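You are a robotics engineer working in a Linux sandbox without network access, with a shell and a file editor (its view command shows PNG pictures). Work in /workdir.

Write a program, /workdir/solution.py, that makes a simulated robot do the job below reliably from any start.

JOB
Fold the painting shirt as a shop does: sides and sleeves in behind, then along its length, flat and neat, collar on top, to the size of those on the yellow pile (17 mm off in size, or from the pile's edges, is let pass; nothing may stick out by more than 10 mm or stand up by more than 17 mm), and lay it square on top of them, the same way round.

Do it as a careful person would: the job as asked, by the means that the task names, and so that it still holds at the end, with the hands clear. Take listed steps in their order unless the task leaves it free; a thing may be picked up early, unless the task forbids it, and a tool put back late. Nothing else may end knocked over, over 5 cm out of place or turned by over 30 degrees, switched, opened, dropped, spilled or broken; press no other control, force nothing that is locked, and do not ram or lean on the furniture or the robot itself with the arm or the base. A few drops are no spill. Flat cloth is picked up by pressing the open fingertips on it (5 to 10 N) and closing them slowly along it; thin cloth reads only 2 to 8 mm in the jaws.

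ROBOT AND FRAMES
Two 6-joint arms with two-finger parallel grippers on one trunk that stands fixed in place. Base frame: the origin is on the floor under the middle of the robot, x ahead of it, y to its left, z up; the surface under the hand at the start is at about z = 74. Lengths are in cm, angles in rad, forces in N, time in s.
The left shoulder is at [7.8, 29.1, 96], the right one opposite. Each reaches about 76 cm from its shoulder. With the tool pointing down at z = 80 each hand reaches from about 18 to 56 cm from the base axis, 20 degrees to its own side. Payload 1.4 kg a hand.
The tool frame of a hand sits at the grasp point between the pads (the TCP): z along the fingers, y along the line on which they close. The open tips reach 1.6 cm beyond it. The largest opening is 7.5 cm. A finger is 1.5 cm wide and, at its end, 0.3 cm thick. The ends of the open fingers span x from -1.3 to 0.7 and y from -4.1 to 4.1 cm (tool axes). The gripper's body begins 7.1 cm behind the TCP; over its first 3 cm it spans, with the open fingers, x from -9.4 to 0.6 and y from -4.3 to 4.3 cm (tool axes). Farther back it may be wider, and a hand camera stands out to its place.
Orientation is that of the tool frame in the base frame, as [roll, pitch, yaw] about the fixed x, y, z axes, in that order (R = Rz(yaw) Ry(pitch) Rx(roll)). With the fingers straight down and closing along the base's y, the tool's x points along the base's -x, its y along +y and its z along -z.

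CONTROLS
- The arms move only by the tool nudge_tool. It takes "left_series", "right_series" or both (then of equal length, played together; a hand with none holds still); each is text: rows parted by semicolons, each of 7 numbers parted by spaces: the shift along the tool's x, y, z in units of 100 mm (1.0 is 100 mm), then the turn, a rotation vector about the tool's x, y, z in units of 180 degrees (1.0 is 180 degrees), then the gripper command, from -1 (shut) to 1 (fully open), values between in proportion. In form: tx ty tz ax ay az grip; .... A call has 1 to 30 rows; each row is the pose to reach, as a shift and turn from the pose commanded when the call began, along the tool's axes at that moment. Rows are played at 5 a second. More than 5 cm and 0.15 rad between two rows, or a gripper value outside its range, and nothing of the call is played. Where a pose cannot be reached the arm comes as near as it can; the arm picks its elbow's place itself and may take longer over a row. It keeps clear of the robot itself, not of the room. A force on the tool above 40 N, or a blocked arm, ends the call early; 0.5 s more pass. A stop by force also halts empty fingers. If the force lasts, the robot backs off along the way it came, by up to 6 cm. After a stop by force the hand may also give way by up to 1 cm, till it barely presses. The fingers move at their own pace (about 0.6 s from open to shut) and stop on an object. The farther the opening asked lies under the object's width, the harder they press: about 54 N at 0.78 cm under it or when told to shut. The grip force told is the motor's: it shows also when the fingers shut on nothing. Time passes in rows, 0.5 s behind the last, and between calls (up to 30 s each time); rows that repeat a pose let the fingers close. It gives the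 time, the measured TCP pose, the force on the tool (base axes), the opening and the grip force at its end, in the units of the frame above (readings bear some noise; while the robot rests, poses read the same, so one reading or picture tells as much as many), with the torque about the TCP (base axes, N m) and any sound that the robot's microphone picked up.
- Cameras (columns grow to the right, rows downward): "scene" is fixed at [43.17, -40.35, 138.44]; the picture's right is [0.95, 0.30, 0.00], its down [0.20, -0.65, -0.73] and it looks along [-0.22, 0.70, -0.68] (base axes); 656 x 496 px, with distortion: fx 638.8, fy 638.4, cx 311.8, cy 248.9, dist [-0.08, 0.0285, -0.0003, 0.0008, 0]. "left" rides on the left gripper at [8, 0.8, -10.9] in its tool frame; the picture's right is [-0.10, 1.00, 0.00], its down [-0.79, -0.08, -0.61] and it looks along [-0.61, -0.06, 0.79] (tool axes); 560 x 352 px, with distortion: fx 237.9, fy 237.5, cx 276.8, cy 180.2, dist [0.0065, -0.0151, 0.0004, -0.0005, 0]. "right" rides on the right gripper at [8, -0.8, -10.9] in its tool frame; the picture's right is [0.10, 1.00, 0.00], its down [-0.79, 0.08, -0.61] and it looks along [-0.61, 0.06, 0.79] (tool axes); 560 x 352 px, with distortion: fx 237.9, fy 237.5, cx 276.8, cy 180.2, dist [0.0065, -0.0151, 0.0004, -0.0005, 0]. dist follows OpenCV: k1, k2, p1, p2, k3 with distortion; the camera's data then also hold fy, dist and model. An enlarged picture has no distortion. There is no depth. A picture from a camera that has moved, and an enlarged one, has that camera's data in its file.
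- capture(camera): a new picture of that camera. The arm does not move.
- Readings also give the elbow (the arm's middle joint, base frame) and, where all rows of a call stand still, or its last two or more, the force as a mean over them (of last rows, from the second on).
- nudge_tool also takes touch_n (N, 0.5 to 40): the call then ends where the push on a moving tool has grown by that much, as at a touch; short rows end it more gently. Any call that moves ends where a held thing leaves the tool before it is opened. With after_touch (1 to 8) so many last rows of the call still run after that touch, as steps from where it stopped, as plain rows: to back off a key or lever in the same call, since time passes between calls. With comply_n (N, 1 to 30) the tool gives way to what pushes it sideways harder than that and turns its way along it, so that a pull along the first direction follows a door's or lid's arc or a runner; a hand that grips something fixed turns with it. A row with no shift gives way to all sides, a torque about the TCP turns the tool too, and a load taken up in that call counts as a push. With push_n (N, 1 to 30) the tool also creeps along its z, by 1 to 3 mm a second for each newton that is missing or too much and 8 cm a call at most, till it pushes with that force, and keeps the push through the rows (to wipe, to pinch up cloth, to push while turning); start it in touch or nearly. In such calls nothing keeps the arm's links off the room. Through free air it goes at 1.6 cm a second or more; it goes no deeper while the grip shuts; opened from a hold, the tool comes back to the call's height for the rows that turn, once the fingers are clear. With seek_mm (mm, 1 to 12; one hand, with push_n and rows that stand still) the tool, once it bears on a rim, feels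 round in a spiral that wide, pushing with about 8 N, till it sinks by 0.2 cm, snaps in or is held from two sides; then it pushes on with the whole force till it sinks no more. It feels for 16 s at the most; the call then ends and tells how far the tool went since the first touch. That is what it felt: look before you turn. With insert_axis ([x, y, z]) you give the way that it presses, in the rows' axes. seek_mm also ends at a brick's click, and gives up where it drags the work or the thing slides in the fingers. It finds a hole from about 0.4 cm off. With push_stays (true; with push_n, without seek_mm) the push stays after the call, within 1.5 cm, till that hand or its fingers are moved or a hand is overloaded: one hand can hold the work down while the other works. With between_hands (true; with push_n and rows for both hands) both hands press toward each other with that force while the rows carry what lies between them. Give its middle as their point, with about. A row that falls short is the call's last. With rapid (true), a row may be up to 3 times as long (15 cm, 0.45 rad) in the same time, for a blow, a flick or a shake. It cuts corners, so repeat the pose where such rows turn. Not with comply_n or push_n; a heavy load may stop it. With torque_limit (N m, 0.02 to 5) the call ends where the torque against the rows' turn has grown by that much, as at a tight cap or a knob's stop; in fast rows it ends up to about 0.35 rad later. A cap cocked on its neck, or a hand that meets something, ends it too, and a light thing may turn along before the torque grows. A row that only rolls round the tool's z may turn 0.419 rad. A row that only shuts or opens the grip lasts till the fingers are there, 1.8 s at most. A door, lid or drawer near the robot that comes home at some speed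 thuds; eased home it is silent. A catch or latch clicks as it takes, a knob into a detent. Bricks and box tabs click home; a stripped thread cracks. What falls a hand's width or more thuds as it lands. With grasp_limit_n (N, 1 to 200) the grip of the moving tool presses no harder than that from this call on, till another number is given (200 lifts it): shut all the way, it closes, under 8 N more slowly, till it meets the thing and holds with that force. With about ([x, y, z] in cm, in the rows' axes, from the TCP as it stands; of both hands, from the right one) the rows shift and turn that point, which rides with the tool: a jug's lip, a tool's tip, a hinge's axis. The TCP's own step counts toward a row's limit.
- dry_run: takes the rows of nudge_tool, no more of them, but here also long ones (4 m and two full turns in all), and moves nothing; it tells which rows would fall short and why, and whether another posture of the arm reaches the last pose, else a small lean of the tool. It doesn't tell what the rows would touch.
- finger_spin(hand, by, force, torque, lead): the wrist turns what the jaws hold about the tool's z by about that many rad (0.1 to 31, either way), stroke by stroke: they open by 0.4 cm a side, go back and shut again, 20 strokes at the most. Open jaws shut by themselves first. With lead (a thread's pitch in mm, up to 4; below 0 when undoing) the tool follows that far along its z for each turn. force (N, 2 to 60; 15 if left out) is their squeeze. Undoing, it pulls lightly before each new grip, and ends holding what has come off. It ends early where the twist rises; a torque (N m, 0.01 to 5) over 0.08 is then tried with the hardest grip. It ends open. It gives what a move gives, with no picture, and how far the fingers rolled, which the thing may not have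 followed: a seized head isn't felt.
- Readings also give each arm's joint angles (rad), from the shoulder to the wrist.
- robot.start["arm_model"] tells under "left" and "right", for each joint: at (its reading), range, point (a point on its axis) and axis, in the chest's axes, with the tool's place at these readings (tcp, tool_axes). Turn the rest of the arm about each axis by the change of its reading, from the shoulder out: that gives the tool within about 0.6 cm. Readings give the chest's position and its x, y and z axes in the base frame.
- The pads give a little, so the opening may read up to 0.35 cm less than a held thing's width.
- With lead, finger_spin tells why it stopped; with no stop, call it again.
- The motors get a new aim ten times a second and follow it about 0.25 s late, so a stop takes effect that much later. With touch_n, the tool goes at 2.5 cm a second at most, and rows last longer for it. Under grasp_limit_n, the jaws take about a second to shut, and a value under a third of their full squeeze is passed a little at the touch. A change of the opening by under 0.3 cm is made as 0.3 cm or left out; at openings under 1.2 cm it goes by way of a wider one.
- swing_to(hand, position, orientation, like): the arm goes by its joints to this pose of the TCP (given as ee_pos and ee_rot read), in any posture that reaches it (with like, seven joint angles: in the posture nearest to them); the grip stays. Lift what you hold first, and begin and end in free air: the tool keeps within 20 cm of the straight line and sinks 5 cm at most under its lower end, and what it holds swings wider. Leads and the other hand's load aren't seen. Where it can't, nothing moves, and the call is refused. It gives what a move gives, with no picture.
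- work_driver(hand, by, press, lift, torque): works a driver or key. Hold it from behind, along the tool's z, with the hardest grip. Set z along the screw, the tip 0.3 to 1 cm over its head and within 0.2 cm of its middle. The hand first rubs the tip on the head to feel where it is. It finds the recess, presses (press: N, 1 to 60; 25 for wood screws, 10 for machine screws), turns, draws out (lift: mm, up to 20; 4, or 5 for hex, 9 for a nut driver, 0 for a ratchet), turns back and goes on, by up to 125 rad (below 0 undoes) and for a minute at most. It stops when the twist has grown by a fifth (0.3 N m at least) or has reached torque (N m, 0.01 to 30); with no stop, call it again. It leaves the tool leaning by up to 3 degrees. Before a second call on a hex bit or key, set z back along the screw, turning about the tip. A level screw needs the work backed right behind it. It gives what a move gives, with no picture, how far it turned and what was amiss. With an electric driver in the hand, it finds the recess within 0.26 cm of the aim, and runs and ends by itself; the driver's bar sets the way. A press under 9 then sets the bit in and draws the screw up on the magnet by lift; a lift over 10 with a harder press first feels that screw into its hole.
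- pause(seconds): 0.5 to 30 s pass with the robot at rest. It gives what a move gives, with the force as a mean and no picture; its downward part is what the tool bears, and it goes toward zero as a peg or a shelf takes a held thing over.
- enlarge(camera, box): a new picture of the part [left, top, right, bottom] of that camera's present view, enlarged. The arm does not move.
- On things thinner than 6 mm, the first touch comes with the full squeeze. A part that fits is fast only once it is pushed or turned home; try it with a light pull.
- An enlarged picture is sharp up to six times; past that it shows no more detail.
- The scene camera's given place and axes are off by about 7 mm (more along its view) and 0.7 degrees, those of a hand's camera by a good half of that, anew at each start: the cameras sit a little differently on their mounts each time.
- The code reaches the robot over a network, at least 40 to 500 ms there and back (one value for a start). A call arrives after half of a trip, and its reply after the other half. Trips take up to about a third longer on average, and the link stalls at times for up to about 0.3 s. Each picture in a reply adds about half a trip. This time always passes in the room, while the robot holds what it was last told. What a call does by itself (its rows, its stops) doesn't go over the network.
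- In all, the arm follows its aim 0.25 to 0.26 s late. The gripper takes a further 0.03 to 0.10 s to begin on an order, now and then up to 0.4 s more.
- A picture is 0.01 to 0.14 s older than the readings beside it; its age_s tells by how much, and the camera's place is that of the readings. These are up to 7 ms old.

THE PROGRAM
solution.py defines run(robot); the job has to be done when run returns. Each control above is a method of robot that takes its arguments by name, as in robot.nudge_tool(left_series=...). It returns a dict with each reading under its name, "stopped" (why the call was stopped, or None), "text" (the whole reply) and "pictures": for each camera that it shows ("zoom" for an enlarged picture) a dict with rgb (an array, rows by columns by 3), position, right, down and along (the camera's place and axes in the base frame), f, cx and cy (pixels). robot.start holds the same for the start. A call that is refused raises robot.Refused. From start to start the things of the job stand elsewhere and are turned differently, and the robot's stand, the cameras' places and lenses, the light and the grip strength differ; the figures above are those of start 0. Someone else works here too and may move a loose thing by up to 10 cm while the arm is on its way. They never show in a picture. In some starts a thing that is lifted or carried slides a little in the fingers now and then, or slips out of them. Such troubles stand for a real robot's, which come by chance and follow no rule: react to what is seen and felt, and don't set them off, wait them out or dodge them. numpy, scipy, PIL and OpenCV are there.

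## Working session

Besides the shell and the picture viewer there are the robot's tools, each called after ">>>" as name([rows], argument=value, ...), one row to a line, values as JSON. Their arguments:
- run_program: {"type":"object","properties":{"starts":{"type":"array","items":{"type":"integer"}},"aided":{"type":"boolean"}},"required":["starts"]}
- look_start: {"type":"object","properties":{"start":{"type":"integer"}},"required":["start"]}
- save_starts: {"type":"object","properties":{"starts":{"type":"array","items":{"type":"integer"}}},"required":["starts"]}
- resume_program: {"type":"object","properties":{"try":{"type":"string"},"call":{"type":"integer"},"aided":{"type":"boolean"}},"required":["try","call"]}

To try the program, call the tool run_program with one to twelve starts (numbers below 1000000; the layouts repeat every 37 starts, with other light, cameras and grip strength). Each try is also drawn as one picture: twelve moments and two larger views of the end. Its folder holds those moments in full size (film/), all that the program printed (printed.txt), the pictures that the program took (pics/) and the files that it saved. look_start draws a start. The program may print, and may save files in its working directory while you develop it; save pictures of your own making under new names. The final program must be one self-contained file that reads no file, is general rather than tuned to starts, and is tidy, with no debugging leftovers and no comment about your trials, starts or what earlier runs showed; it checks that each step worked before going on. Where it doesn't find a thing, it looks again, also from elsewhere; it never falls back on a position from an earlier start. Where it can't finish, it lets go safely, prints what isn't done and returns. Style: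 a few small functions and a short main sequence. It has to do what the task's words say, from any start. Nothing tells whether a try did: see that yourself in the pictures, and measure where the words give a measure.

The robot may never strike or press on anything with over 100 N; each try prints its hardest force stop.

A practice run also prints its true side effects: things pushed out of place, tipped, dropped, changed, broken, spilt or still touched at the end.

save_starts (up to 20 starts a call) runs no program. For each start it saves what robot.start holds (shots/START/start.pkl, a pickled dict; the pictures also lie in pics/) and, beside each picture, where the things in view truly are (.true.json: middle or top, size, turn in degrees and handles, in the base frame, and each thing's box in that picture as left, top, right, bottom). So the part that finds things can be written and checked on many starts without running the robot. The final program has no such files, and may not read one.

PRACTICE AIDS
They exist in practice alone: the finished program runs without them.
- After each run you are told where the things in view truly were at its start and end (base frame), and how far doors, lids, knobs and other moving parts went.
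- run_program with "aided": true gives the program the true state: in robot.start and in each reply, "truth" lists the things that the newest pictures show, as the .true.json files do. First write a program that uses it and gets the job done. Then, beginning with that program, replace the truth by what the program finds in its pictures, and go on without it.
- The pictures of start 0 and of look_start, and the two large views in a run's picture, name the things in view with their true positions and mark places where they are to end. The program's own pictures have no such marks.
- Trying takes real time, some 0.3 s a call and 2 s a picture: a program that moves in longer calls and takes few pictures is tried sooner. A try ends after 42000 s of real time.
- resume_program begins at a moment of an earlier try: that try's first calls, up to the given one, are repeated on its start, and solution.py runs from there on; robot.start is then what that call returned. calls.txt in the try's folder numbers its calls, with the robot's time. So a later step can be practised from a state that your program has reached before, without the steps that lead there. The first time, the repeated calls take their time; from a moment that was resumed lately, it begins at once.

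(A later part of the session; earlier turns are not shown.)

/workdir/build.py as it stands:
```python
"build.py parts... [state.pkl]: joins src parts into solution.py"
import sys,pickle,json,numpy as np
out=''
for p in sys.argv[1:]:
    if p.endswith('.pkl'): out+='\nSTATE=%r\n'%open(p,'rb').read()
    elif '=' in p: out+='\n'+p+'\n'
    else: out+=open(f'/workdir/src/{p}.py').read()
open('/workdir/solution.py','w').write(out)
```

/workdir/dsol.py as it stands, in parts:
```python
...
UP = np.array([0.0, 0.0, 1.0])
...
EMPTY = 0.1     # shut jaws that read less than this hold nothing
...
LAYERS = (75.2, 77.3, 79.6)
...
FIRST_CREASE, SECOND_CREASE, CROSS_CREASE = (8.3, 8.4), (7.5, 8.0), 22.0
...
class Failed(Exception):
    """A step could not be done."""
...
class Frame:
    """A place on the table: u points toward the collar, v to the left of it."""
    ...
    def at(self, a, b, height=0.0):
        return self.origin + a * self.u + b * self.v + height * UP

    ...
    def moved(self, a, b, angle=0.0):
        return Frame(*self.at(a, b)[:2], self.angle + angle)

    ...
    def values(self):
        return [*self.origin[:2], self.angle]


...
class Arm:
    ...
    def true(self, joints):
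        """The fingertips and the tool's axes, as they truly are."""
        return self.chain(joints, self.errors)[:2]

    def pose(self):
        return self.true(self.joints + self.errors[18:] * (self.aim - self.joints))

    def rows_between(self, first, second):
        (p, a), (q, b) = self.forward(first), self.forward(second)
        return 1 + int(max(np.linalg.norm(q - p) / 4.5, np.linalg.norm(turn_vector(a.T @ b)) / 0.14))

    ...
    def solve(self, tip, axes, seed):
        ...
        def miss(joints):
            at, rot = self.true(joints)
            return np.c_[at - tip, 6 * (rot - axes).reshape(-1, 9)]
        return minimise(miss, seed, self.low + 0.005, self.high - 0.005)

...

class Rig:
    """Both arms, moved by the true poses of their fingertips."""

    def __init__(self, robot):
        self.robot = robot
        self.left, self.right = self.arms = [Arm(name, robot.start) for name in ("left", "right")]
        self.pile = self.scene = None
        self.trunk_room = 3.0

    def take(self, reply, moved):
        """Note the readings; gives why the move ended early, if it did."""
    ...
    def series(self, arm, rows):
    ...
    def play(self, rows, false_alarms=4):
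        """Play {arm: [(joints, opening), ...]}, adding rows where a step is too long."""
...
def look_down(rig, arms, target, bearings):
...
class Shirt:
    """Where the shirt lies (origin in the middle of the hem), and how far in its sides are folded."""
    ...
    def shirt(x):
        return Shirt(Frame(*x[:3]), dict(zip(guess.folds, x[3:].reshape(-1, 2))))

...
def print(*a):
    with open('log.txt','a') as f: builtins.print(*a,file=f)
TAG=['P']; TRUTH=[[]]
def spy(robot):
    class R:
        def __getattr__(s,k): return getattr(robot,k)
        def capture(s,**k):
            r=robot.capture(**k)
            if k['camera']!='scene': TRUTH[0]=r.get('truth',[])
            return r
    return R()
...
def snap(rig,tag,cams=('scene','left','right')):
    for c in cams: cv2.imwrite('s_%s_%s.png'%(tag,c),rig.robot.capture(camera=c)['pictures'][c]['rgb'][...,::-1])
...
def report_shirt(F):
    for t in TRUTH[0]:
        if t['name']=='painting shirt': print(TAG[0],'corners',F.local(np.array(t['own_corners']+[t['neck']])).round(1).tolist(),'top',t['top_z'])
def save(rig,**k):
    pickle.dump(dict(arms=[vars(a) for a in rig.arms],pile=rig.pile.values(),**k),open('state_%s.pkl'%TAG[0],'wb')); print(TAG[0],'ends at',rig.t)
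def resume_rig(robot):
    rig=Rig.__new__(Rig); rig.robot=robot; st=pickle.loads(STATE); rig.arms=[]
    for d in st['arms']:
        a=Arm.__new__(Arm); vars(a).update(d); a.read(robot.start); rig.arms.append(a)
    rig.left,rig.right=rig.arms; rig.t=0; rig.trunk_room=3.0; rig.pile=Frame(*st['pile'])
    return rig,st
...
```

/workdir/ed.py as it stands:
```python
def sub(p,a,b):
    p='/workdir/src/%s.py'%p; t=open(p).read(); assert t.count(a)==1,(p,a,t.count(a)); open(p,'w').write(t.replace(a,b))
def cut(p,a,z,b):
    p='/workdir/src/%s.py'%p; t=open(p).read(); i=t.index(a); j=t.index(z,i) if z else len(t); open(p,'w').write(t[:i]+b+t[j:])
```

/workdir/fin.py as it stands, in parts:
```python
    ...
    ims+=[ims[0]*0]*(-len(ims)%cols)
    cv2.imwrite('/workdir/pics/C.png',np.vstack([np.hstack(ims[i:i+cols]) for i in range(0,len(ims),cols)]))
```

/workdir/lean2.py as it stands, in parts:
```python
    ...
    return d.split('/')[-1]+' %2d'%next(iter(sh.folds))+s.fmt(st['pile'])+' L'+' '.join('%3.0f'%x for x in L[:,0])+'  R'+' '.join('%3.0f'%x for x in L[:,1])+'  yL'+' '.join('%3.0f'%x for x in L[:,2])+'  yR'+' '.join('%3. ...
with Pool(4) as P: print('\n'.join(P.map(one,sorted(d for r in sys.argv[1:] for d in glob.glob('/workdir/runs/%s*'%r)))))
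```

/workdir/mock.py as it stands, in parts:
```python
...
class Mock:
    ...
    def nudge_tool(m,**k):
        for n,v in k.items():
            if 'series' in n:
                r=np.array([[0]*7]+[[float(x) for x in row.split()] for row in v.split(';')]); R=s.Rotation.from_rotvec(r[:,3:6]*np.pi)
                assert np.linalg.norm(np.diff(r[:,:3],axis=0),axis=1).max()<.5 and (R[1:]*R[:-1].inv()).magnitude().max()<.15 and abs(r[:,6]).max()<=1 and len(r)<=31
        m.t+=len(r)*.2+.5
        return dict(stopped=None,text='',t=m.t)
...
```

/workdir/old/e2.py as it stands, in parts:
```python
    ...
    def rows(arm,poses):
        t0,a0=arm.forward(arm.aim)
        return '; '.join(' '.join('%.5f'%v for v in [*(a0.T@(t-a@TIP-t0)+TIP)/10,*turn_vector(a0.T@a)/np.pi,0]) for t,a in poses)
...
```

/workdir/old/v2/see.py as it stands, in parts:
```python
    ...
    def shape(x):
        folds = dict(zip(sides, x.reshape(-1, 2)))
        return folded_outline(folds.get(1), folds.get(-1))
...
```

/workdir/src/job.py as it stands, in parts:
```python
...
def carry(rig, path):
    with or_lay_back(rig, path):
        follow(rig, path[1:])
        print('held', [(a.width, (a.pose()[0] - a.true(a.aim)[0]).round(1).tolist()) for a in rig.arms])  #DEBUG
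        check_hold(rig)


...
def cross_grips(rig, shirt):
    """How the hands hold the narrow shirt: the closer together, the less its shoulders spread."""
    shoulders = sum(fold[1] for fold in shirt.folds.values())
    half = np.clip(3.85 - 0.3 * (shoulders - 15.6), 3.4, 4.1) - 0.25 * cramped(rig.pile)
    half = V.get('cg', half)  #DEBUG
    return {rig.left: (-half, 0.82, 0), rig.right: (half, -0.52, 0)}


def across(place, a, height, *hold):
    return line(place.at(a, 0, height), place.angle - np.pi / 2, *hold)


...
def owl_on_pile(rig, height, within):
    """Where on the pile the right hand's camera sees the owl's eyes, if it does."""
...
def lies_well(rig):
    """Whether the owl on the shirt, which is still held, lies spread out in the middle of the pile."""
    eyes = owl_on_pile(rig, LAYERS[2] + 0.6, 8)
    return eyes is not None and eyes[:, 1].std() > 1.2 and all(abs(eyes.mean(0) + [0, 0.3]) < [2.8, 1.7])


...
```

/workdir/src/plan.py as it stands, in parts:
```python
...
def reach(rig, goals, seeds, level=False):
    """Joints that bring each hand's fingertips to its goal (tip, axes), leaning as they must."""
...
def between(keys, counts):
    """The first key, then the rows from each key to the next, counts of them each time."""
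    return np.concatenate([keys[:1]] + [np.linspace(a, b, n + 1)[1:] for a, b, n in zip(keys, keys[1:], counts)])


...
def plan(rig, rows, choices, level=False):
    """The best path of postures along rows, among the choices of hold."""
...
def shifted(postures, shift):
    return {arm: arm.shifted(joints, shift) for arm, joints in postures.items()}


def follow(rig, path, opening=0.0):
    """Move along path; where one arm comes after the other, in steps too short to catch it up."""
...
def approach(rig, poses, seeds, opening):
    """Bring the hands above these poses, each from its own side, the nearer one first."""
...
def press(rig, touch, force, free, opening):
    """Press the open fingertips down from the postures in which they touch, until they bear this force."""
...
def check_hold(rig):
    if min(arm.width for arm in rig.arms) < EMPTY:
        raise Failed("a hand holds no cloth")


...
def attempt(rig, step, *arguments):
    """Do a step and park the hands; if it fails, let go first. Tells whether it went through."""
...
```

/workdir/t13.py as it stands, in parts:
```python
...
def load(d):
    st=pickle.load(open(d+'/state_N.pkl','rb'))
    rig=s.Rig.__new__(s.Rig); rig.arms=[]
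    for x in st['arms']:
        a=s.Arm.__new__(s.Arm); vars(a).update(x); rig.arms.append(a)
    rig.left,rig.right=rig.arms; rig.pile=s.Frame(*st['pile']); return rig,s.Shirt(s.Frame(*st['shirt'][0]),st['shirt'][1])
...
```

View /workdir/runs/054_start1162/film.png

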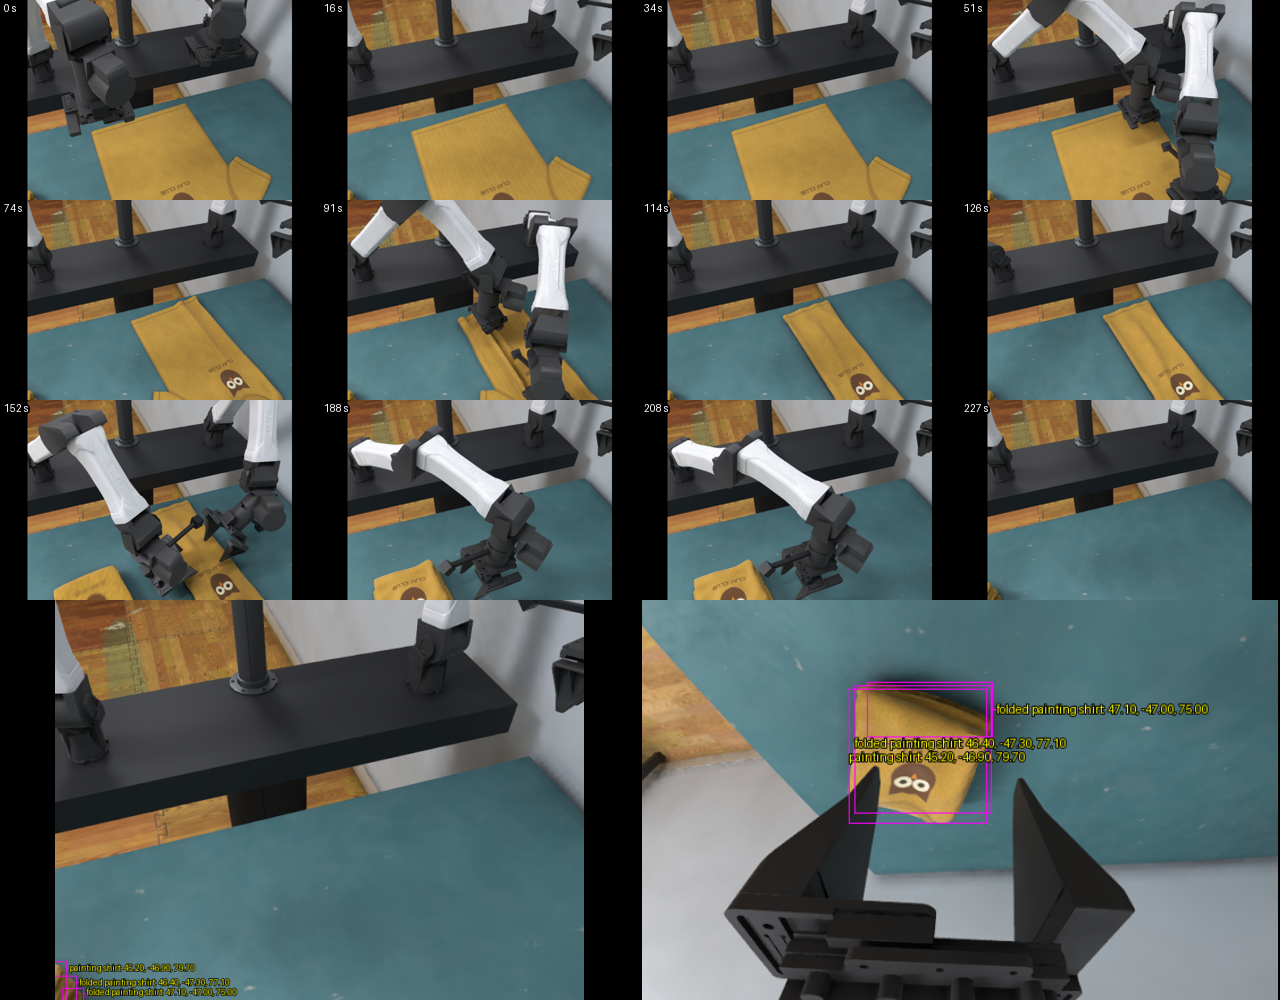

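```bash
cd /workdir; grep -H "^STOP" runs/0[345]*/log.txt | sed -E 's/in row [0-9]+//; s/\[\(.*//; s/^[^:]*://' | cut -c1-100 | sort | uniq -c | sort -rn | head; grep -H "STOP out of reach" runs/*/log.txt | cut -c1-150; grep -rh -o -i ".\{0,200\}out of reach.\{0,250\}" runs/*/log.txt runs/*/printed.txt | grep -v "^STOP out\|ended early: out" | sort | uniq | head -5; grep -A12 "def take" src/core.py; sed -n 135,150p runs/054_start1162/calls.txt | tr '\n' ';'
```

```text
     68 STOP stopped  (right hand): the held thing left the tool; the commanded pose is now the 
     47 STOP stopped  (left hand): the held thing left the tool; the commanded pose is now the  
     16 STOP out of reach 
      2 STOP stopped  (right hand): the force on the tool passed its limit at 40 N (the reading 
runs/024_start46/log.txt:STOP out of reach [(7.48, [2.5, -0.5, 2.4])]
runs/024_start46/log.txt:STOP out of reach [(7.48, [1.5, -2.0, 2.6])]
runs/024_start46/log.txt:STOP out of reach [(7.48, [1.6, -2.5, 1.9])]
runs/024_start60/log.txt:STOP out of reach [(7.5, [1.7, -1.4, 2.1])]
runs/024_start60/log.txt:STOP out of reach [(7.5, [-0.6, -1.3, 2.2])]
runs/024_start60/log.txt:STOP out of reach [(7.5, [0.3, -1.2, 2.1])]
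runs/025_start92/log.txt:STOP out of reach [(2.97, [-0.9, 1.9, 2.0]), (2.97, [-1.0, 2.0, -0.3])]
runs/036_start443/log.txt:STOP out of reach [(0.35, [6.5, -2.2, -4.7]), (0.39, [2.4, 6.6, -3.1])]
runs/036_start443/log.txt:STOP out of reach [(0.35, [7.8, -2.3, -2.6]), (0.39, [2.6, 6.4, -3.7])]
runs/036_start443/log.txt:STOP out of reach [(3.04, [8.7, -2.3, -1.3]), (2.96, [1.4, 7.1, -2.3])]
runs/036_start443/log.txt:STOP out of reach [(3.04, [7.7, -2.5, -1.7]), (2.96, [1.4, 8.1, -3.1])]
runs/040_start460/log.txt:STOP out of reach [(2.99, [-2.4, 5.9, 0.8]), (3.02, [0.2, 1.8, 1.4])]
runs/045_start525/log.txt:STOP out of reach [(3.04, [0.9, -1.4, -0.4]), (3.06, [1.6, -1.0, -0.5])]
runs/045_start784/log.txt:STOP out of reach [(2.99, [-1.0, 0.9, 0.3]), (3.04, [-1.9, 2.5, 0.1])]
runs/049_start4307/log.txt:STOP out of reach [(4.95, [-1.3, -0.5, 2.1])]
runs/049_start4308/log.txt:STOP out of reach [(3.04, [1.1, -3.2, 0.3]), (3.0, [0.7, -1.1, -0.2])]
runs/049_start4336/log.txt:STOP out of reach [(3.02, [-1.3, 1.3, 0.6]), (3.02, [-1.2, 3.3, 2.0])]
runs/053_start1160/log.txt:STOP out of reach [(2.95, [-2.2, 8.1, 0.7]), (3.02, [0.6, -0.2, 1.3])]
runs/053_start1161/log.txt:STOP out of reach [(4.99, [-2.8, -0.4, 1.5])]
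runs/053_start1163/log.txt:STOP out of reach [(2.94, [0.5, 0.5, 0.0]), (3.04, [-1.6, 3.1, 2.1])]
runs/053_start1169/log.txt:STOP out of reach [(2.99, [1.4, -4.6, -1.4]), (2.99, [-1.1, 3.2, 1.1])]
runs/054_start1162/log.txt:STOP out of reach [(7.49, [0.8, -0.4, -1.3])]
runs/054_start1163/log.txt:STOP out of reach [(2.97, [0.8, -3.9, 1.4]), (2.97, [-1.7, 3.5, 0.5])]
    raise Failed("a move ended early: %s" % (reply["stopped"] or "out of reach"))
== nudge_tool {} real 1.0 [] ['right hand out of reach, approached as far as the arm can', "left joints allow a turn about the tool's z of", "right joints allow a turn about the tool's z of"]
== nudge_tool {} real 26.8 [] ['right hand out of reach, approached as far as the arm can', "left joints allow a turn about the tool's z of", "right joints allow a turn about the tool's z of"]
left hand out of reach, approached as far as the arm can: row 1 (row 1: the arm would meet the other arm; short by 2.5 cm and 0.07 rad)
left hand out of reach, approached as far as the arm can: row 1 (row 1: the arm would meet the robot's body; short by 0.4 cm and 0.0 rad)
    def take(self, reply, moved):
        """Note the readings; gives why the move ended early, if it did."""
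        for arm in self.arms:
            arm.read(reply)
        self.t = reply["t"]  #DEBUG
        why = reply["stopped"] or ("out of reach" if "out of reach" in reply["text"] else None)
        if why:
            print("STOP", why[:90], [(a.width, a.force.tolist()) for a in moved])  #DEBUG
            for arm in moved:
                arm.aim = arm.joints
        return why

    def swing(self, arm, joints):
135 178.0 s nudge_tool;136 178.0 s capture;137 180.8 s nudge_tool;138 182.3 s swing_to;139 183.5 s swing_to;140 184.9 s nudge_tool;141 186.7 s swing_to;142 188.1 s nudge_tool;143 188.2 s capture;144 189.0 s nudge_tool;145 190.2 s nudge_tool;146 191.4 s nudge_tool;147 193.0 s swing_to;148 194.2 s swing_to;149 194.2 s capture;150 195.5 s swing_to;
```

```bash
cd /workdir; grep -B3 -A3 "STOP out of reach" runs/053_start1161/log.txt runs/049_start4307/log.txt -h | cut -c1-140; grep -h "^pile N" runs/053_start1161/log.txt runs/049_start4307/log.txt | cut -c1-30; sed -n 160,182p runs/053_start1161/calls.txt | tr '\n' ';'; cat > solution.py <<'P'
def run(robot):
    print(robot.start["text"][:900])
P
```

```text
L5 corners [[9.9, 4.8], [9.8, -2.4], [5.2, 3.6], [4.5, -2.1], [9.8, -0.2]] top 83.0
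C corners [[9.9, 4.8], [9.8, -2.4], [5.2, 3.6], [4.5, -2.1], [9.8, -0.2]] top 81.9
plan 1 0.0 0.1 14 0.0 gap False
STOP out of reach [(4.99, [-2.8, -0.4, 1.5])]
Drawing back: a move ended early: out of reach
The pile with the shirt on it measures 22.8 by 19.5 cm.
E corners [[10.0, 4.8], [10.0, -2.5], [5.7, 3.8], [4.5, -2.1], [10.6, 0.1]] top 81.1
--
owl [ 1.1 -0.6  1.6]
C corners [[9.2, 2.5], [8.4, -1.7], [2.7, 4.4], [2.3, -5.4], [9.3, -1.6]] top 82.1
plan 1 0.2 0.3 11 0.0 gap False
STOP out of reach [(4.95, [-1.3, -0.5, 2.1])]
Drawing back: a move ended early: out of reach
The pile with the shirt on it measures 22.3 by 18.8 cm.
E corners [[9.6, 2.7], [8.4, -1.7], [3.0, 5.0], [2.2, -5.3], [10.1, -1.3]] top 81.3
pile N (44.2 -46.1 -24) miss 0
pile N (47.7 -25.2 14) miss 0.
pile N (46.5 -48.6 -25) miss 0
pile N (50.7 -22.1 9) miss 0.0
160 223.7 s nudge_tool;161 224.9 s swing_to;162 224.9 s capture;163 226.2 s swing_to;164 226.2 s capture;165 227.4 s swing_to;166 227.5 s capture;167 228.9 s nudge_tool;168 230.6 s swing_to;169 237.3 s nudge_tool;170 243.9 s nudge_tool;171 250.4 s nudge_tool;172 255.9 s nudge_tool;173 256.6 s nudge_tool;174 257.6 s nudge_tool;175 258.6 s nudge_tool;176 260.4 s swing_to;177 261.3 s nudge_tool;178 262.5 s swing_to;179 262.6 s capture;180 263.9 s swing_to;181 263.9 s capture;182 265.1 s swing_to;
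```

>>> resume_program(try="054_start1162", call=140)

```text
start 1162: the program ran to its end; ended at 185 s after 0 calls; force stops 0; side effects: sh pile was pushed out of place; picture: runs/055_start1162/film.png
truly, at the start (base frame, cm): painting shirt middle [46.0, -1.4, 74.2], its own corners (two of the hem, then the upper outer ends) [[21.8, 13.6, 74.2], [24.1, -19.6, 74.2], [59.2, -25.7, 74.3], [55.7, 24.6, 74.3]], the middle of its top edge [66.2, 0.1, 74.2], 100% lying open; folded painting shirt middle [46.9, -48.3, 77.1], turned -115.0 degrees; folded painting shirt middle [47.8, -47.8, 75.0], turned -118.0 degrees
truly, at the end (base frame, cm): painting shirt middle [49.8, -22.0, 79.7], its own corners (two of the hem, then the upper outer ends) [[59.2, -20.1, 78.6], [59.5, -23.1, 79.2], [52.2, -16.7, 79.7], [54.5, -25.6, 79.4]], the middle of its top edge [60.5, -20.7, 78.7], 24% lying open; folded painting shirt middle [51.0, -21.7, 77.1], turned -82.0 degrees; folded painting shirt middle [52.0, -20.7, 75.0], turned -82.0 degrees
t: 184.9
left_ee_pos: [31.07, 37.77, 98.13]
left_ee_rot: [-3.141, 0.248, -2.848]
left_ft_force: [3.6, 1.9, 1.7]
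left_mean force: [3.92, 1.12, 1.42]
left_wrist_torque: [0.03, -0.04, -0.01]
left_grip_width: 3.02
left_finger_force: 0.1
left_joint angles: [-0.3, -0.098, 0.0, 1.899, 1.093, 1.569, -0.007]
left_elbow: [5.5, 29.81, 122.3]
right_ee_pos: [31.33, -37.36, 98.18]
right_ee_rot: [3.114, 0.253, 2.809]
right_ft_force: [0.0, -1.0, -1.3]
right_mean force: [1.73, -1.04, 0.68]
right_wrist_torque: [-0.02, 0.08, 0.04]
right_grip_width: 7.49
right_finger_force: 0.1
right_joint angles: [-0.3, -0.101, 0.0, 1.902, 1.086, 1.552, 0.033]
right_elbow: [5.4, -29.79, 122.3]
right hand out of reach, approached as far as the arm can: row 1 (row 1: the arm can't take that pose from this posture; short by 0.0 cm and 0.052 rad)
right joints allow a turn about the tool's z of: [2.094, -2.269]
chest position:
```

```bash
cd /workdir; cat > solution.py <<'P'
def show(r):
    print([l for l in r["text"].split("\n") if not l.startswith(("left", "chest")) and not any(k in l for k in ("force", "torque", "elbow", "allow"))], r["stopped"])
def run(robot):
    show(robot.start)
    show(robot.nudge_tool(right_series="0 0 0 0 0 0 0.333; 0 0 0 0 0 0 0.333"))
P
```

```text
(no output)
```

>>> resume_program(try="053_start1161", call=172)

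```text
start 1161: the program ran to its end; ended at 257 s after 1 calls; force stops 0; side effects: sh pile was pushed out of place; picture: runs/056_start1161/film.png
truly, at the start (base frame, cm): painting shirt middle [47.1, 0.0, 74.2], its own corners (two of the hem, then the upper outer ends) [[21.2, 11.9, 74.2], [27.6, -20.8, 74.2], [63.2, -22.5, 74.3], [53.5, 27.0, 74.3]], the middle of its top edge [67.0, 3.9, 74.2], 100% lying open; folded painting shirt middle [45.3, -45.6, 77.1], turned -114.0 degrees; folded painting shirt middle [46.2, -45.2, 75.0], turned -117.0 degrees
truly, at the end (base frame, cm): painting shirt middle [47.7, -25.3, 79.3], its own corners (two of the hem, then the upper outer ends) [[56.3, -18.2, 78.6], [58.0, -25.3, 78.8], [52.3, -20.2, 79.7], [52.5, -26.2, 79.0]], the middle of its top edge [58.0, -22.6, 78.3], 27% lying open; folded painting shirt middle [48.5, -24.7, 77.1], turned -77.0 degrees; folded painting shirt middle [49.6, -23.8, 75.0], turned -77.0 degrees
['t: 255.9', 'right_ee_pos: [55.28, -17.32, 86.47]', 'right_ee_rot: [-3.095, 0.159, -2.819]', 'right_grip_width: 4.99', 'right_joint angles: [0.269, 1.232, 0.0, 0.332, 1.415, 1.609, -0.052]', 'right hand out of reach, approached as far as the arm can: row 24 (row 24: joint 4 at its end (1 is at the shoulder); short by 0.3 cm and 0.0 rad)'] None
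['t: 256.8', 'right_ee_pos: [54.98, -17.37, 86.53]', 'right_ee_rot: [-3.096, 0.145, -2.819]', 'right_grip_width: 4.99', 'right_joint angles: [0.269, 1.253, 0.0, 0.291, 1.45, 1.609, -0.052]'] None
```

```bash
cd /workdir; cp -r src old/v14; sed -n '/    def play/,/^# ---/p' src/core.py; grep "N ends" runs/054_start{1158,1169,1146}/log.txt; python - <<'P'
import pickle
st=pickle.load(open('/workdir/runs/054_start1158/state_N.pkl','rb')); a=st['arms'][1]; print(a['low'],a['high'],st['shirt'],st['pile'])
P
t=$(grep "N ends" runs/054_start1158/log.txt | cut -d' ' -f4); grep -B1 -A1 " $t s" runs/054_start1158/calls.txt
```

```text
    def play(self, rows, false_alarms=4):
        """Play {arm: [(joints, opening), ...]}, adding rows where a step is too long."""
        full = {arm: [np.r_[arm.aim, arm.opening]] for arm in rows}
        for step in zip(*rows.values()):
            count = max(arm.rows_between(full[arm][-1][:6], row[0]) for arm, row in zip(rows, step))
            for arm, row in zip(rows, step):
                full[arm].extend(np.linspace(full[arm][-1], np.r_[row], count + 1)[1:])
        for first in range(1, len(full[arm]), 30):
            part = {arm: full[arm][first:first + 30] for arm in rows}
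            reply = self.robot.nudge_tool(**{arm.name + "_series": self.series(arm, part[arm]) for arm in rows})
            for arm in rows:
                arm.aim, arm.opening = part[arm][-1][:6], part[arm][-1][6]
            why = self.take(reply, rows)
            if why and false_alarms and "left the tool" in why and min(arm.width for arm in rows) > EMPTY:
                done = first + int(re.search(r"row (\d+)|$", why)[1] or len(part[arm])) - 1
                rest = {arm: [(row[:6], row[6]) for row in full[arm][done:]] for arm in rows}
                return self.play(rest, false_alarms - 1)
            if why:
                raise Failed("a move ended early: " + why)


# ------------------------------------------------------------------ vision
runs/054_start1158/log.txt:N ends at 151.9
runs/054_start1169/log.txt:N ends at 152.7
runs/054_start1146/log.txt:N ends at 143.5
[-2.58309 -1.53589  0.03491 -1.53589  0.03491 -2.05949] [3.01942 2.05949 3.05433 1.53589 3.10669 2.05949] ([np.float64(21.817178424556225), np.float64(8.327490641190876), np.float64(0.21113588200186384)], {1: array([11.89650959,  8.30784862]), -1: array([6.02314963, 8.55955179])}) [np.float64(47.34941269720867), np.float64(-24.450815331837774), np.float64(0.1898286138919168)]
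114 150.8 s capture
115 151.9 s swing_to
116 152.0 s capture
```

```bash
cd /workdir; python - <<'P'
from ed import *
sub('core','''        why = reply["stopped"] or ("out of reach" if "out of reach" in reply["text"] else None)
''','''        why = reply["stopped"] or "; ".join(re.findall("out of reach.*", reply["text"]))
''')
sub('core','print("STOP", why[:90]','print("STOP", why[:40], why[40:][-110:]')
cut('core','    def play(self, rows, false_alarms=4):','\n\n# ------------------------------------------------------------------ vision','''    def play(self, rows, false_alarms=5):
        """Play {arm: [(joints, opening), ...]}, adding rows where a step is too long."""
        full = {arm: [np.r_[arm.aim, arm.opening]] for arm in rows}
        for step in zip(*rows.values()):
            count = max(arm.rows_between(full[arm][-1][:6], row[0]) for arm, row in zip(rows, step))
            for arm, row in zip(rows, step):
                full[arm].extend(np.linspace(full[arm][-1], np.r_[row], count + 1)[1:])
        for first in range(1, max(map(len, full.values())), 30):
            part = {arm: full[arm][first:first + 30] for arm in rows}
            reply = self.robot.nudge_tool(**{arm.name + "_series": self.series(arm, part[arm]) for arm in rows})
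            for arm in rows:
                arm.aim, arm.opening = part[arm][-1][:6], part[arm][-1][6]
            why = self.take(reply, rows)
            if not why:
                continue
            still_held = "left the tool" in why and min(arm.width for arm in rows) > EMPTY
            if not false_alarms or not (still_held or nearly_reached(why)):
                raise Failed("a move ended early: " + why)
            row = first + int(re.search(r"row (\\d+)|$", why)[1] or len(part[arm])) - 1
            if nearly_reached(why):
                for arm in rows:
                    arm.aim, arm.opening = full[arm][row][:6], full[arm][row][6]
                row += 1
            return self.play({arm: [(rest[:6], rest[6]) for rest in full[arm][row:]] for arm in rows}, false_alarms - 1)
''')
sub('core','''class Rig:
''','''def nearly_reached(why):
    """Whether a move ended early only because a row fell a little short."""
    short = np.array(re.findall(r"short by ([\\d.]+) cm and ([\\d.]+) rad", why), float)
    return len(short) > 0 and (short <= (0.6, 0.1)).all()


class Rig:
''')
sub('core','''            return np.c_[at - tip, 6 * (rot - axes).reshape(-1, 9)]
''','''            return np.c_[at - tip, 6 * (rot - axes).reshape(-1, 9), 60 * np.maximum(0.42 - joints[:, 2], 0)]
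''')
P
cat > src/deep.py <<'P'

def shut(rig,arms,opening):
    widths = np.r_[np.arange(opening, 0, -0.7)[1:], 0]
    rig.play({arm: [(arm.shifted(arm.aim, UP * 0.03 * (i % 2)), width) for i, width in enumerate(widths, 1)] for arm in arms})
def pic(rig,tag):
    if V.get('pics'): snap(rig,tag,('right','scene'))
def deep_pinch(rig, path):
    postures = path[0]; opening=V['bite'][0]
    poses = {arm: arm.true(joints) for arm, joints in postures.items()}
    approach(rig, poses, postures, opening)
    follow(rig, [shifted(postures, height * UP) for height in (4, 2.5)], opening)
    free = {arm: arm.force[2] for arm in postures}
    touch = {arm: arm.shifted(postures[arm], (poses[arm][0] - arm.pose()[0]) * [0.7, 0.7, 0] + 0.35 * UP) for arm in postures}
    for i,opening in enumerate(V['bite']):
        if i:
            up=shifted(touch,V['up']*UP); follow(rig,[touch,up,up]); follow(rig,[up]*3,opening); pic(rig,'b%d'%i)
        press(rig, touch, 10, free, opening); shut(rig,touch,opening); pic(rig,'b%ds'%i)
        print('shut', rig.t, *['%s %.2f %s' % (a.name, a.width, (a.pose()[0] - poses[a][0]).round(1)) for a in postures])
    check_hold(rig)
def hanging(shirt): return V['hang']
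def laying_keys(pile, shirt):
    d=V['deep']; c=np.clip((35.5-d - pile.origin[0]) / 6, 0, 1)
    low = np.array([-2.7+d, 9.7, 0.4]) + c * np.array([0, 1, -0.2])
    end = np.array([-8.7+d, V['low'], V['tilt']]) + c * np.array([1.1, 2.5, -0.4])
    return ([across(pile, *key, *hanging(shirt)) for key in ((10, 27.5-d, 0.55), (9.4, 25-d, 0.55), low)] +
            [across(pile, *key, t, V['end'][1]) for key,t in ((end,V['end'][0]), (end + [-1.3, 3, -0.1],3), ((end[0]-2.5, 14.2, 0.2),4))])
def lift_doubled(rig, shirt):
    left, right = shirt.folds[1], shirt.folds[-1]; d=V['deep']
    crease = shirt.place.moved(CROSS_CREASE, (left - right).mean() / 2, np.diff(left - right)[0] / 86)
    keys = [across(crease, 0, 0), across(crease, 0.8, 4, 0, 0.5), across(crease, 6, 22-d, 0.44, *hanging(shirt)),
            across(crease, 6, 27.5-d, 0.55, *hanging(shirt)), laying_keys(rig.pile, shirt)[0]]
    path = plan(rig, between(keys, [2, 5, 2, 10]), [cross_grips(rig, shirt)])
    deep_pinch(rig, path)
    carry(rig, path); pic(rig,'h')
    return path
release0=release
def release(rig,path,opening):
    if opening==3: pic(rig,'l')
    release0(rig,path,opening)
    if opening==3: pic(rig,'r')
P
cat > src/r3.py <<'P'

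V=dict(cg=4.0,bite=(7.3,7.3),up=1.3,hang=(.5,(.05,0)),end=(.7,(0,0)),deep=3.2,low=6.6,tilt=.45,pics=1,CROSS_CREASE=22.0)
def check(rig,tag):
    TAG[0]=tag; look_down(rig,[rig.right],rig.pile.at(0,0,5),(.7,-.7)); report_shirt(rig.pile)
def run(robot):
    globals().update({k:v for k,v in V.items() if k.isupper()}); print(None)
    robot=spy(robot); rig,st=resume_rig(robot); shirt=Shirt(Frame(*st['shirt'][0]),st['shirt'][1]); TAG[0]='N'; save(rig,shirt=st['shirt']); TAG[0]='L'
    attempt(rig,drape,shirt); check(rig,'C')
    if V.get('pat'): attempt(rig,pat); check(rig,'E')
P
cat > sn.py <<'P'
import sys,glob,cv2,numpy as np
d=glob.glob('/workdir/runs/%s*'%sys.argv[1])[0]; R=[]
for f in sorted(glob.glob(d+'/s_*_right.png')):
    a=cv2.resize(cv2.imread(f)[:300,80:480],(320,240),interpolation=cv2.INTER_AREA); b=cv2.resize(cv2.imread(f.replace('right','scene')),(320,240),interpolation=cv2.INTER_AREA)
    cv2.putText(a,f.split('_')[-2],(4,16),0,.6,(0,0,255),2); R.append(np.vstack([a,b]))
c=cv2.imread('/workdir/pics/C.png')[:480,:448]; R.append(np.pad(c,((0,480-len(c)),(0,0),(0,0))))
im=np.hstack(R); cv2.imwrite('/workdir/pics/SN.png',cv2.resize(im,None,fx=1990/im.shape[1],fy=1990/im.shape[1],interpolation=cv2.INTER_AREA))
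P
python build.py core plan see job main dbg runs/054_start1158/state_N.pkl deep r3 && python -c "import solution"
```

```text
(no output)
```

>>> resume_program(try="054_start1158", call=116, aided=true)

```text
start 1158: the program ran to its end; ended at 211 s after 44 calls; force stops 0; side effects: sh pile was pushed out of place; picture: runs/057_start1158/film.png
truly, at the start (base frame, cm): painting shirt middle [46.8, 12.1, 74.2], its own corners (two of the hem, then the upper outer ends) [[21.6, 25.5, 74.2], [26.1, -7.5, 74.2], [61.6, -11.4, 74.3], [54.8, 38.6, 74.3]], the middle of its top edge [66.9, 14.8, 74.2], 100% lying open; folded painting shirt middle [49.5, -32.7, 77.1], turned -78.0 degrees; folded painting shirt middle [50.6, -31.5, 75.0], turned -81.0 degrees
truly, at the end (base frame, cm): painting shirt middle [47.8, -23.6, 79.4], its own corners (two of the hem, then the upper outer ends) [[54.3, -12.7, 77.4], [55.1, -23.2, 78.5], [54.6, -20.0, 78.5], [54.2, -24.6, 79.4]], the middle of its top edge [58.2, -20.9, 76.9], 29% lying open; folded painting shirt middle [46.4, -24.0, 77.1], turned -80.0 degrees; folded painting shirt middle [47.6, -23.0, 75.0], turned -81.0 degrees
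```

```bash
cd /workdir; cut -c1-200 runs/057_*/log.txt; OMP_NUM_THREADS=1 python fin.py 057 C 1 16; python sn.py 057
```

```text
None
N ends at 0
plan 1 0.1 0.1 0 0.0 gap 7.9
plan 1 0.8 0.8 0 0.0 gap 5.7
press left 10.00 0.4 11.5 right 10.00 1.0 12.5
STOP stopped in row 8 (left hand): the held t hing left the tool; the commanded pose is now the measured one [(1.8, [0.1, 1.0, 3.5]), (1.52, [3.0, 1.1, 2.9])]
shut 165.3 left 0.65 [ 0.1 -0.6  0.4] right 0.72 [-0.2  0.8  1. ]
press left 10.00 0.4 16.0 right 10.00 0.9 13.1
shut 177.4 left 0.70 [ 0.1 -0.7  0.4] right 0.75 [-0.   0.8  0.9]
held [(0.7, [0.0, -0.5, 0.1]), (0.7, [0.0, -0.1, 0.7])]
owl [ 0.2 -0.3  1.6]
owl [ 3.4 -0.6  1.6]
owl [-0.3 -0.1  1.6]
owl [ 3.8 -0.4  1.6]
owl [-0.1 -0.2  1.7]
C corners [[9.0, 10.2], [7.8, -0.2], [8.0, 3.0], [6.7, -1.4], [11.3, 1.4]] top 82.0
```

View /workdir/pics/SN.png

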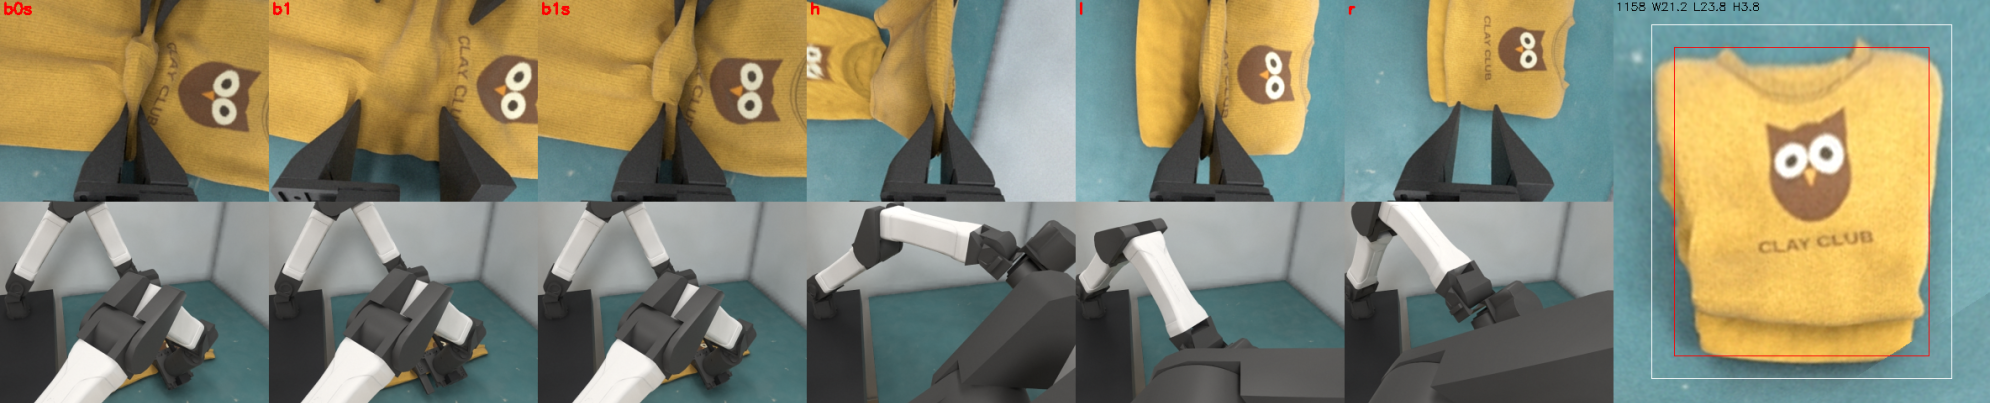

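```bash
cd /workdir; python - <<'P'
from ed import *
sub('r3','up=1.3','up=5')
sub('deep','release0=release','def lies_well(rig): return owl_on_pile(rig, LAYERS[2] + 0.6, 8) is not 0\nrelease0=release'.replace(' is not 0',' is None or True'))
sub('deep',"follow(rig,[up]*3,opening); pic(rig,'b%d'%i)","follow(rig,[up]*4,opening); pic(rig,'b%d'%i); follow(rig,[shifted(touch,h*UP) for h in (3,1.5)],opening)")
P
python build.py core plan see job main dbg runs/054_start1158/state_N.pkl deep r3 && python -c "import solution"
```

```text
(no output)
```

>>> resume_program(try="054_start1158", call=116, aided=true)

```text
start 1158: the program ran to its end; ended at 201 s after 38 calls; force stops 0; side effects: sh pile was pushed out of place; picture: runs/058_start1158/film.png
truly, at the start (base frame, cm): painting shirt middle [46.8, 12.1, 74.2], its own corners (two of the hem, then the upper outer ends) [[21.6, 25.5, 74.2], [26.1, -7.5, 74.2], [61.6, -11.4, 74.3], [54.8, 38.6, 74.3]], the middle of its top edge [66.9, 14.8, 74.2], 100% lying open; folded painting shirt middle [49.5, -32.7, 77.1], turned -78.0 degrees; folded painting shirt middle [50.6, -31.5, 75.0], turned -81.0 degrees
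truly, at the end (base frame, cm): painting shirt middle [44.2, -24.6, 79.8], its own corners (two of the hem, then the upper outer ends) [[52.3, -16.5, 78.7], [50.1, -25.0, 79.7], [49.0, -18.2, 80.5], [48.6, -29.4, 80.6]], the middle of its top edge [56.1, -24.1, 78.3], 28% lying open; folded painting shirt middle [46.5, -24.0, 77.1], turned -80.0 degrees; folded painting shirt middle [47.6, -23.0, 75.0], turned -81.0 degrees
```

```bash
cd /workdir; grep -E "^(shut|owl|C |Draw)" runs/058_*/log.txt; OMP_NUM_THREADS=1 python fin.py 058 C 1 16; python sn.py 058
```

```text
shut 165.9 left 0.65 [ 0.1 -0.8  0.5] right 0.70 [-0.2  0.8  0.9]
shut 175.4 left 0.85 [ 0.4 -0.7  0.4] right 0.72 [0.3 1.  0.9]
owl [-0.  -0.2  1.6]
owl [ 0.4 -1.4  1.8]
C corners [[6.4, 6.9], [2.6, -1.1], [2.8, 5.8], [0.3, -5.1], [8.7, -1.3]] top 82.0
```

View /workdir/pics/SN.png

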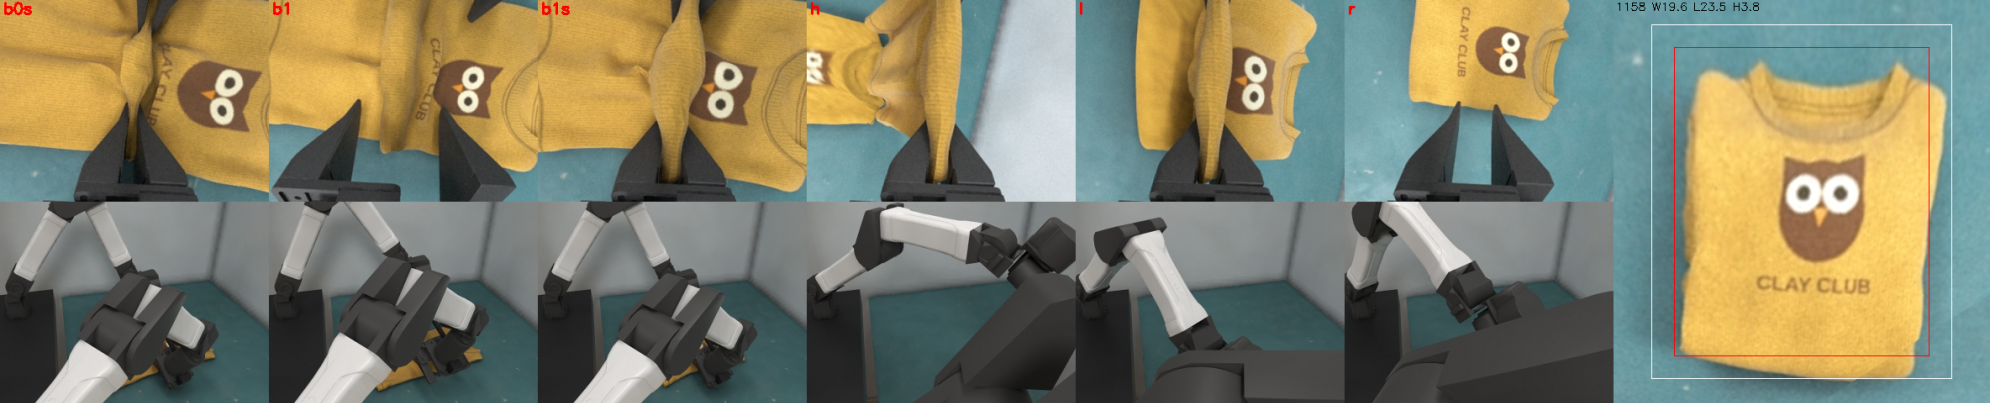

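```bash
cd /workdir && ls && ls src old runs | head -150 && wc -l src/*.py
```

```text
D.pkl
D3.pkl
ab.py
all.sh
bl.py
build.py
cen.py
common.py
cor.py
crop.py
dbuild.sh
dif.py
dold.py
dp.py
dsol.py
ed.py
fa.py
fin.py
final.py
ft.py
g1.py
g2.py
held.py
hv.npy
hv.py
kin.py
lean.py
lean.txt
lean2.py
lv.py
m0.txt
m1.txt
m2.txt
m3.txt
mkstate32.py
mkviews.py
mock.py
mont.py
off.py
old
pb.py
pics
pl.py
q.sh
raw.py
reg.py
reg.txt
reg2.py
reg3.py
rel.py
rg.py
rg2.py
rl.py
runs
sc.py
seq.py
shots
side.py
sk2.py
skew.npy
skew.py
sn.py
solution.py
sq.sh
sq1.sh
src
st36.pkl
start0
summ.py
sz.py
t1.py
t10.py
t11.py
t12.py
t13.py
t14.py
t15.py
t16.py
t17.py
t18.py
t2.py
t4.py
t5.py
t6.py
t7.py
t8.py
t9.py
tab.pkl
tab.py
tops.sh
un.py
undef.py
vis.py
wb.npy
wb.py
wb2.py
old:
core.py
dbg.py
e1.py
e2.py
e3.py
e4.py
e5.py
final_034.py
final_042.py
final_048.py
final_050.py
plan.py
v10
v11
v12
v13
v14
v2
v3
v4
v5
v6
v7
v8
v9

runs:
004_start4
005_start10
005_start20
005_start25
005_start31
006_start20
006_start22
006_start23
006_start31
006_start34
006_start9
007_start26
008_start0
008_start14
008_start17
008_start20
008_start22
008_start23
008_start25
008_start31
008_start32
008_start34
008_start7
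008_start8
009_start32
010_start22
010_start23
010_start31
010_start32
011_start2
011_start32
012_start32
013_start32
014_start0
014_start14
014_start22
014_start23
014_start25
014_start29
014_start31
014_start32
014_start34
014_start6
014_start8
014_start9
015_start2
015_start32
015_start5
016_start0
016_start22
016_start23
016_start3
016_start31
016_start32
016_start34
016_start35
016_start6
016_start7
016_start8
016_start9
017_start14
017_start20
017_start22
017_start23
017_start3
017_start31
017_start32
017_start34
017_start4
017_start6
017_start8
017_start9
018_start14
018_start20
018_start22
018_start23
018_start25
018_start3
018_start31
018_start32
018_start34
018_start6
018_start8
018_start9
019_start11
019_start14
019_start2
019_start23
019_start32
019_start4
019_start7
019_start8
020_start0
020_start13
020_start20
020_start23
020_start27
020_start31
020_start6
020_start9
021_start14
021_start20
021_start22
021_start23
021_start3
021_start31
021_start32
021_start34
021_start4
021_start6
021_start8
021_start9
022_start14
022_start20
022_start22
022_start23
022_start3
022_start31
022_start32
022_start34
022_start4
022_start6
  437 src/core.py
   51 src/dbg.py
   41 src/deep.py
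   12 src/e1.py
   11 src/e1_plain.py
   22 src/e2.py
  280 src/job.py
   36 src/main.py
  273 src/plan.py
   10 src/r1.py
   21 src/r2.py
    9 src/r3.py
  191 src/see.py
 1394 total
```

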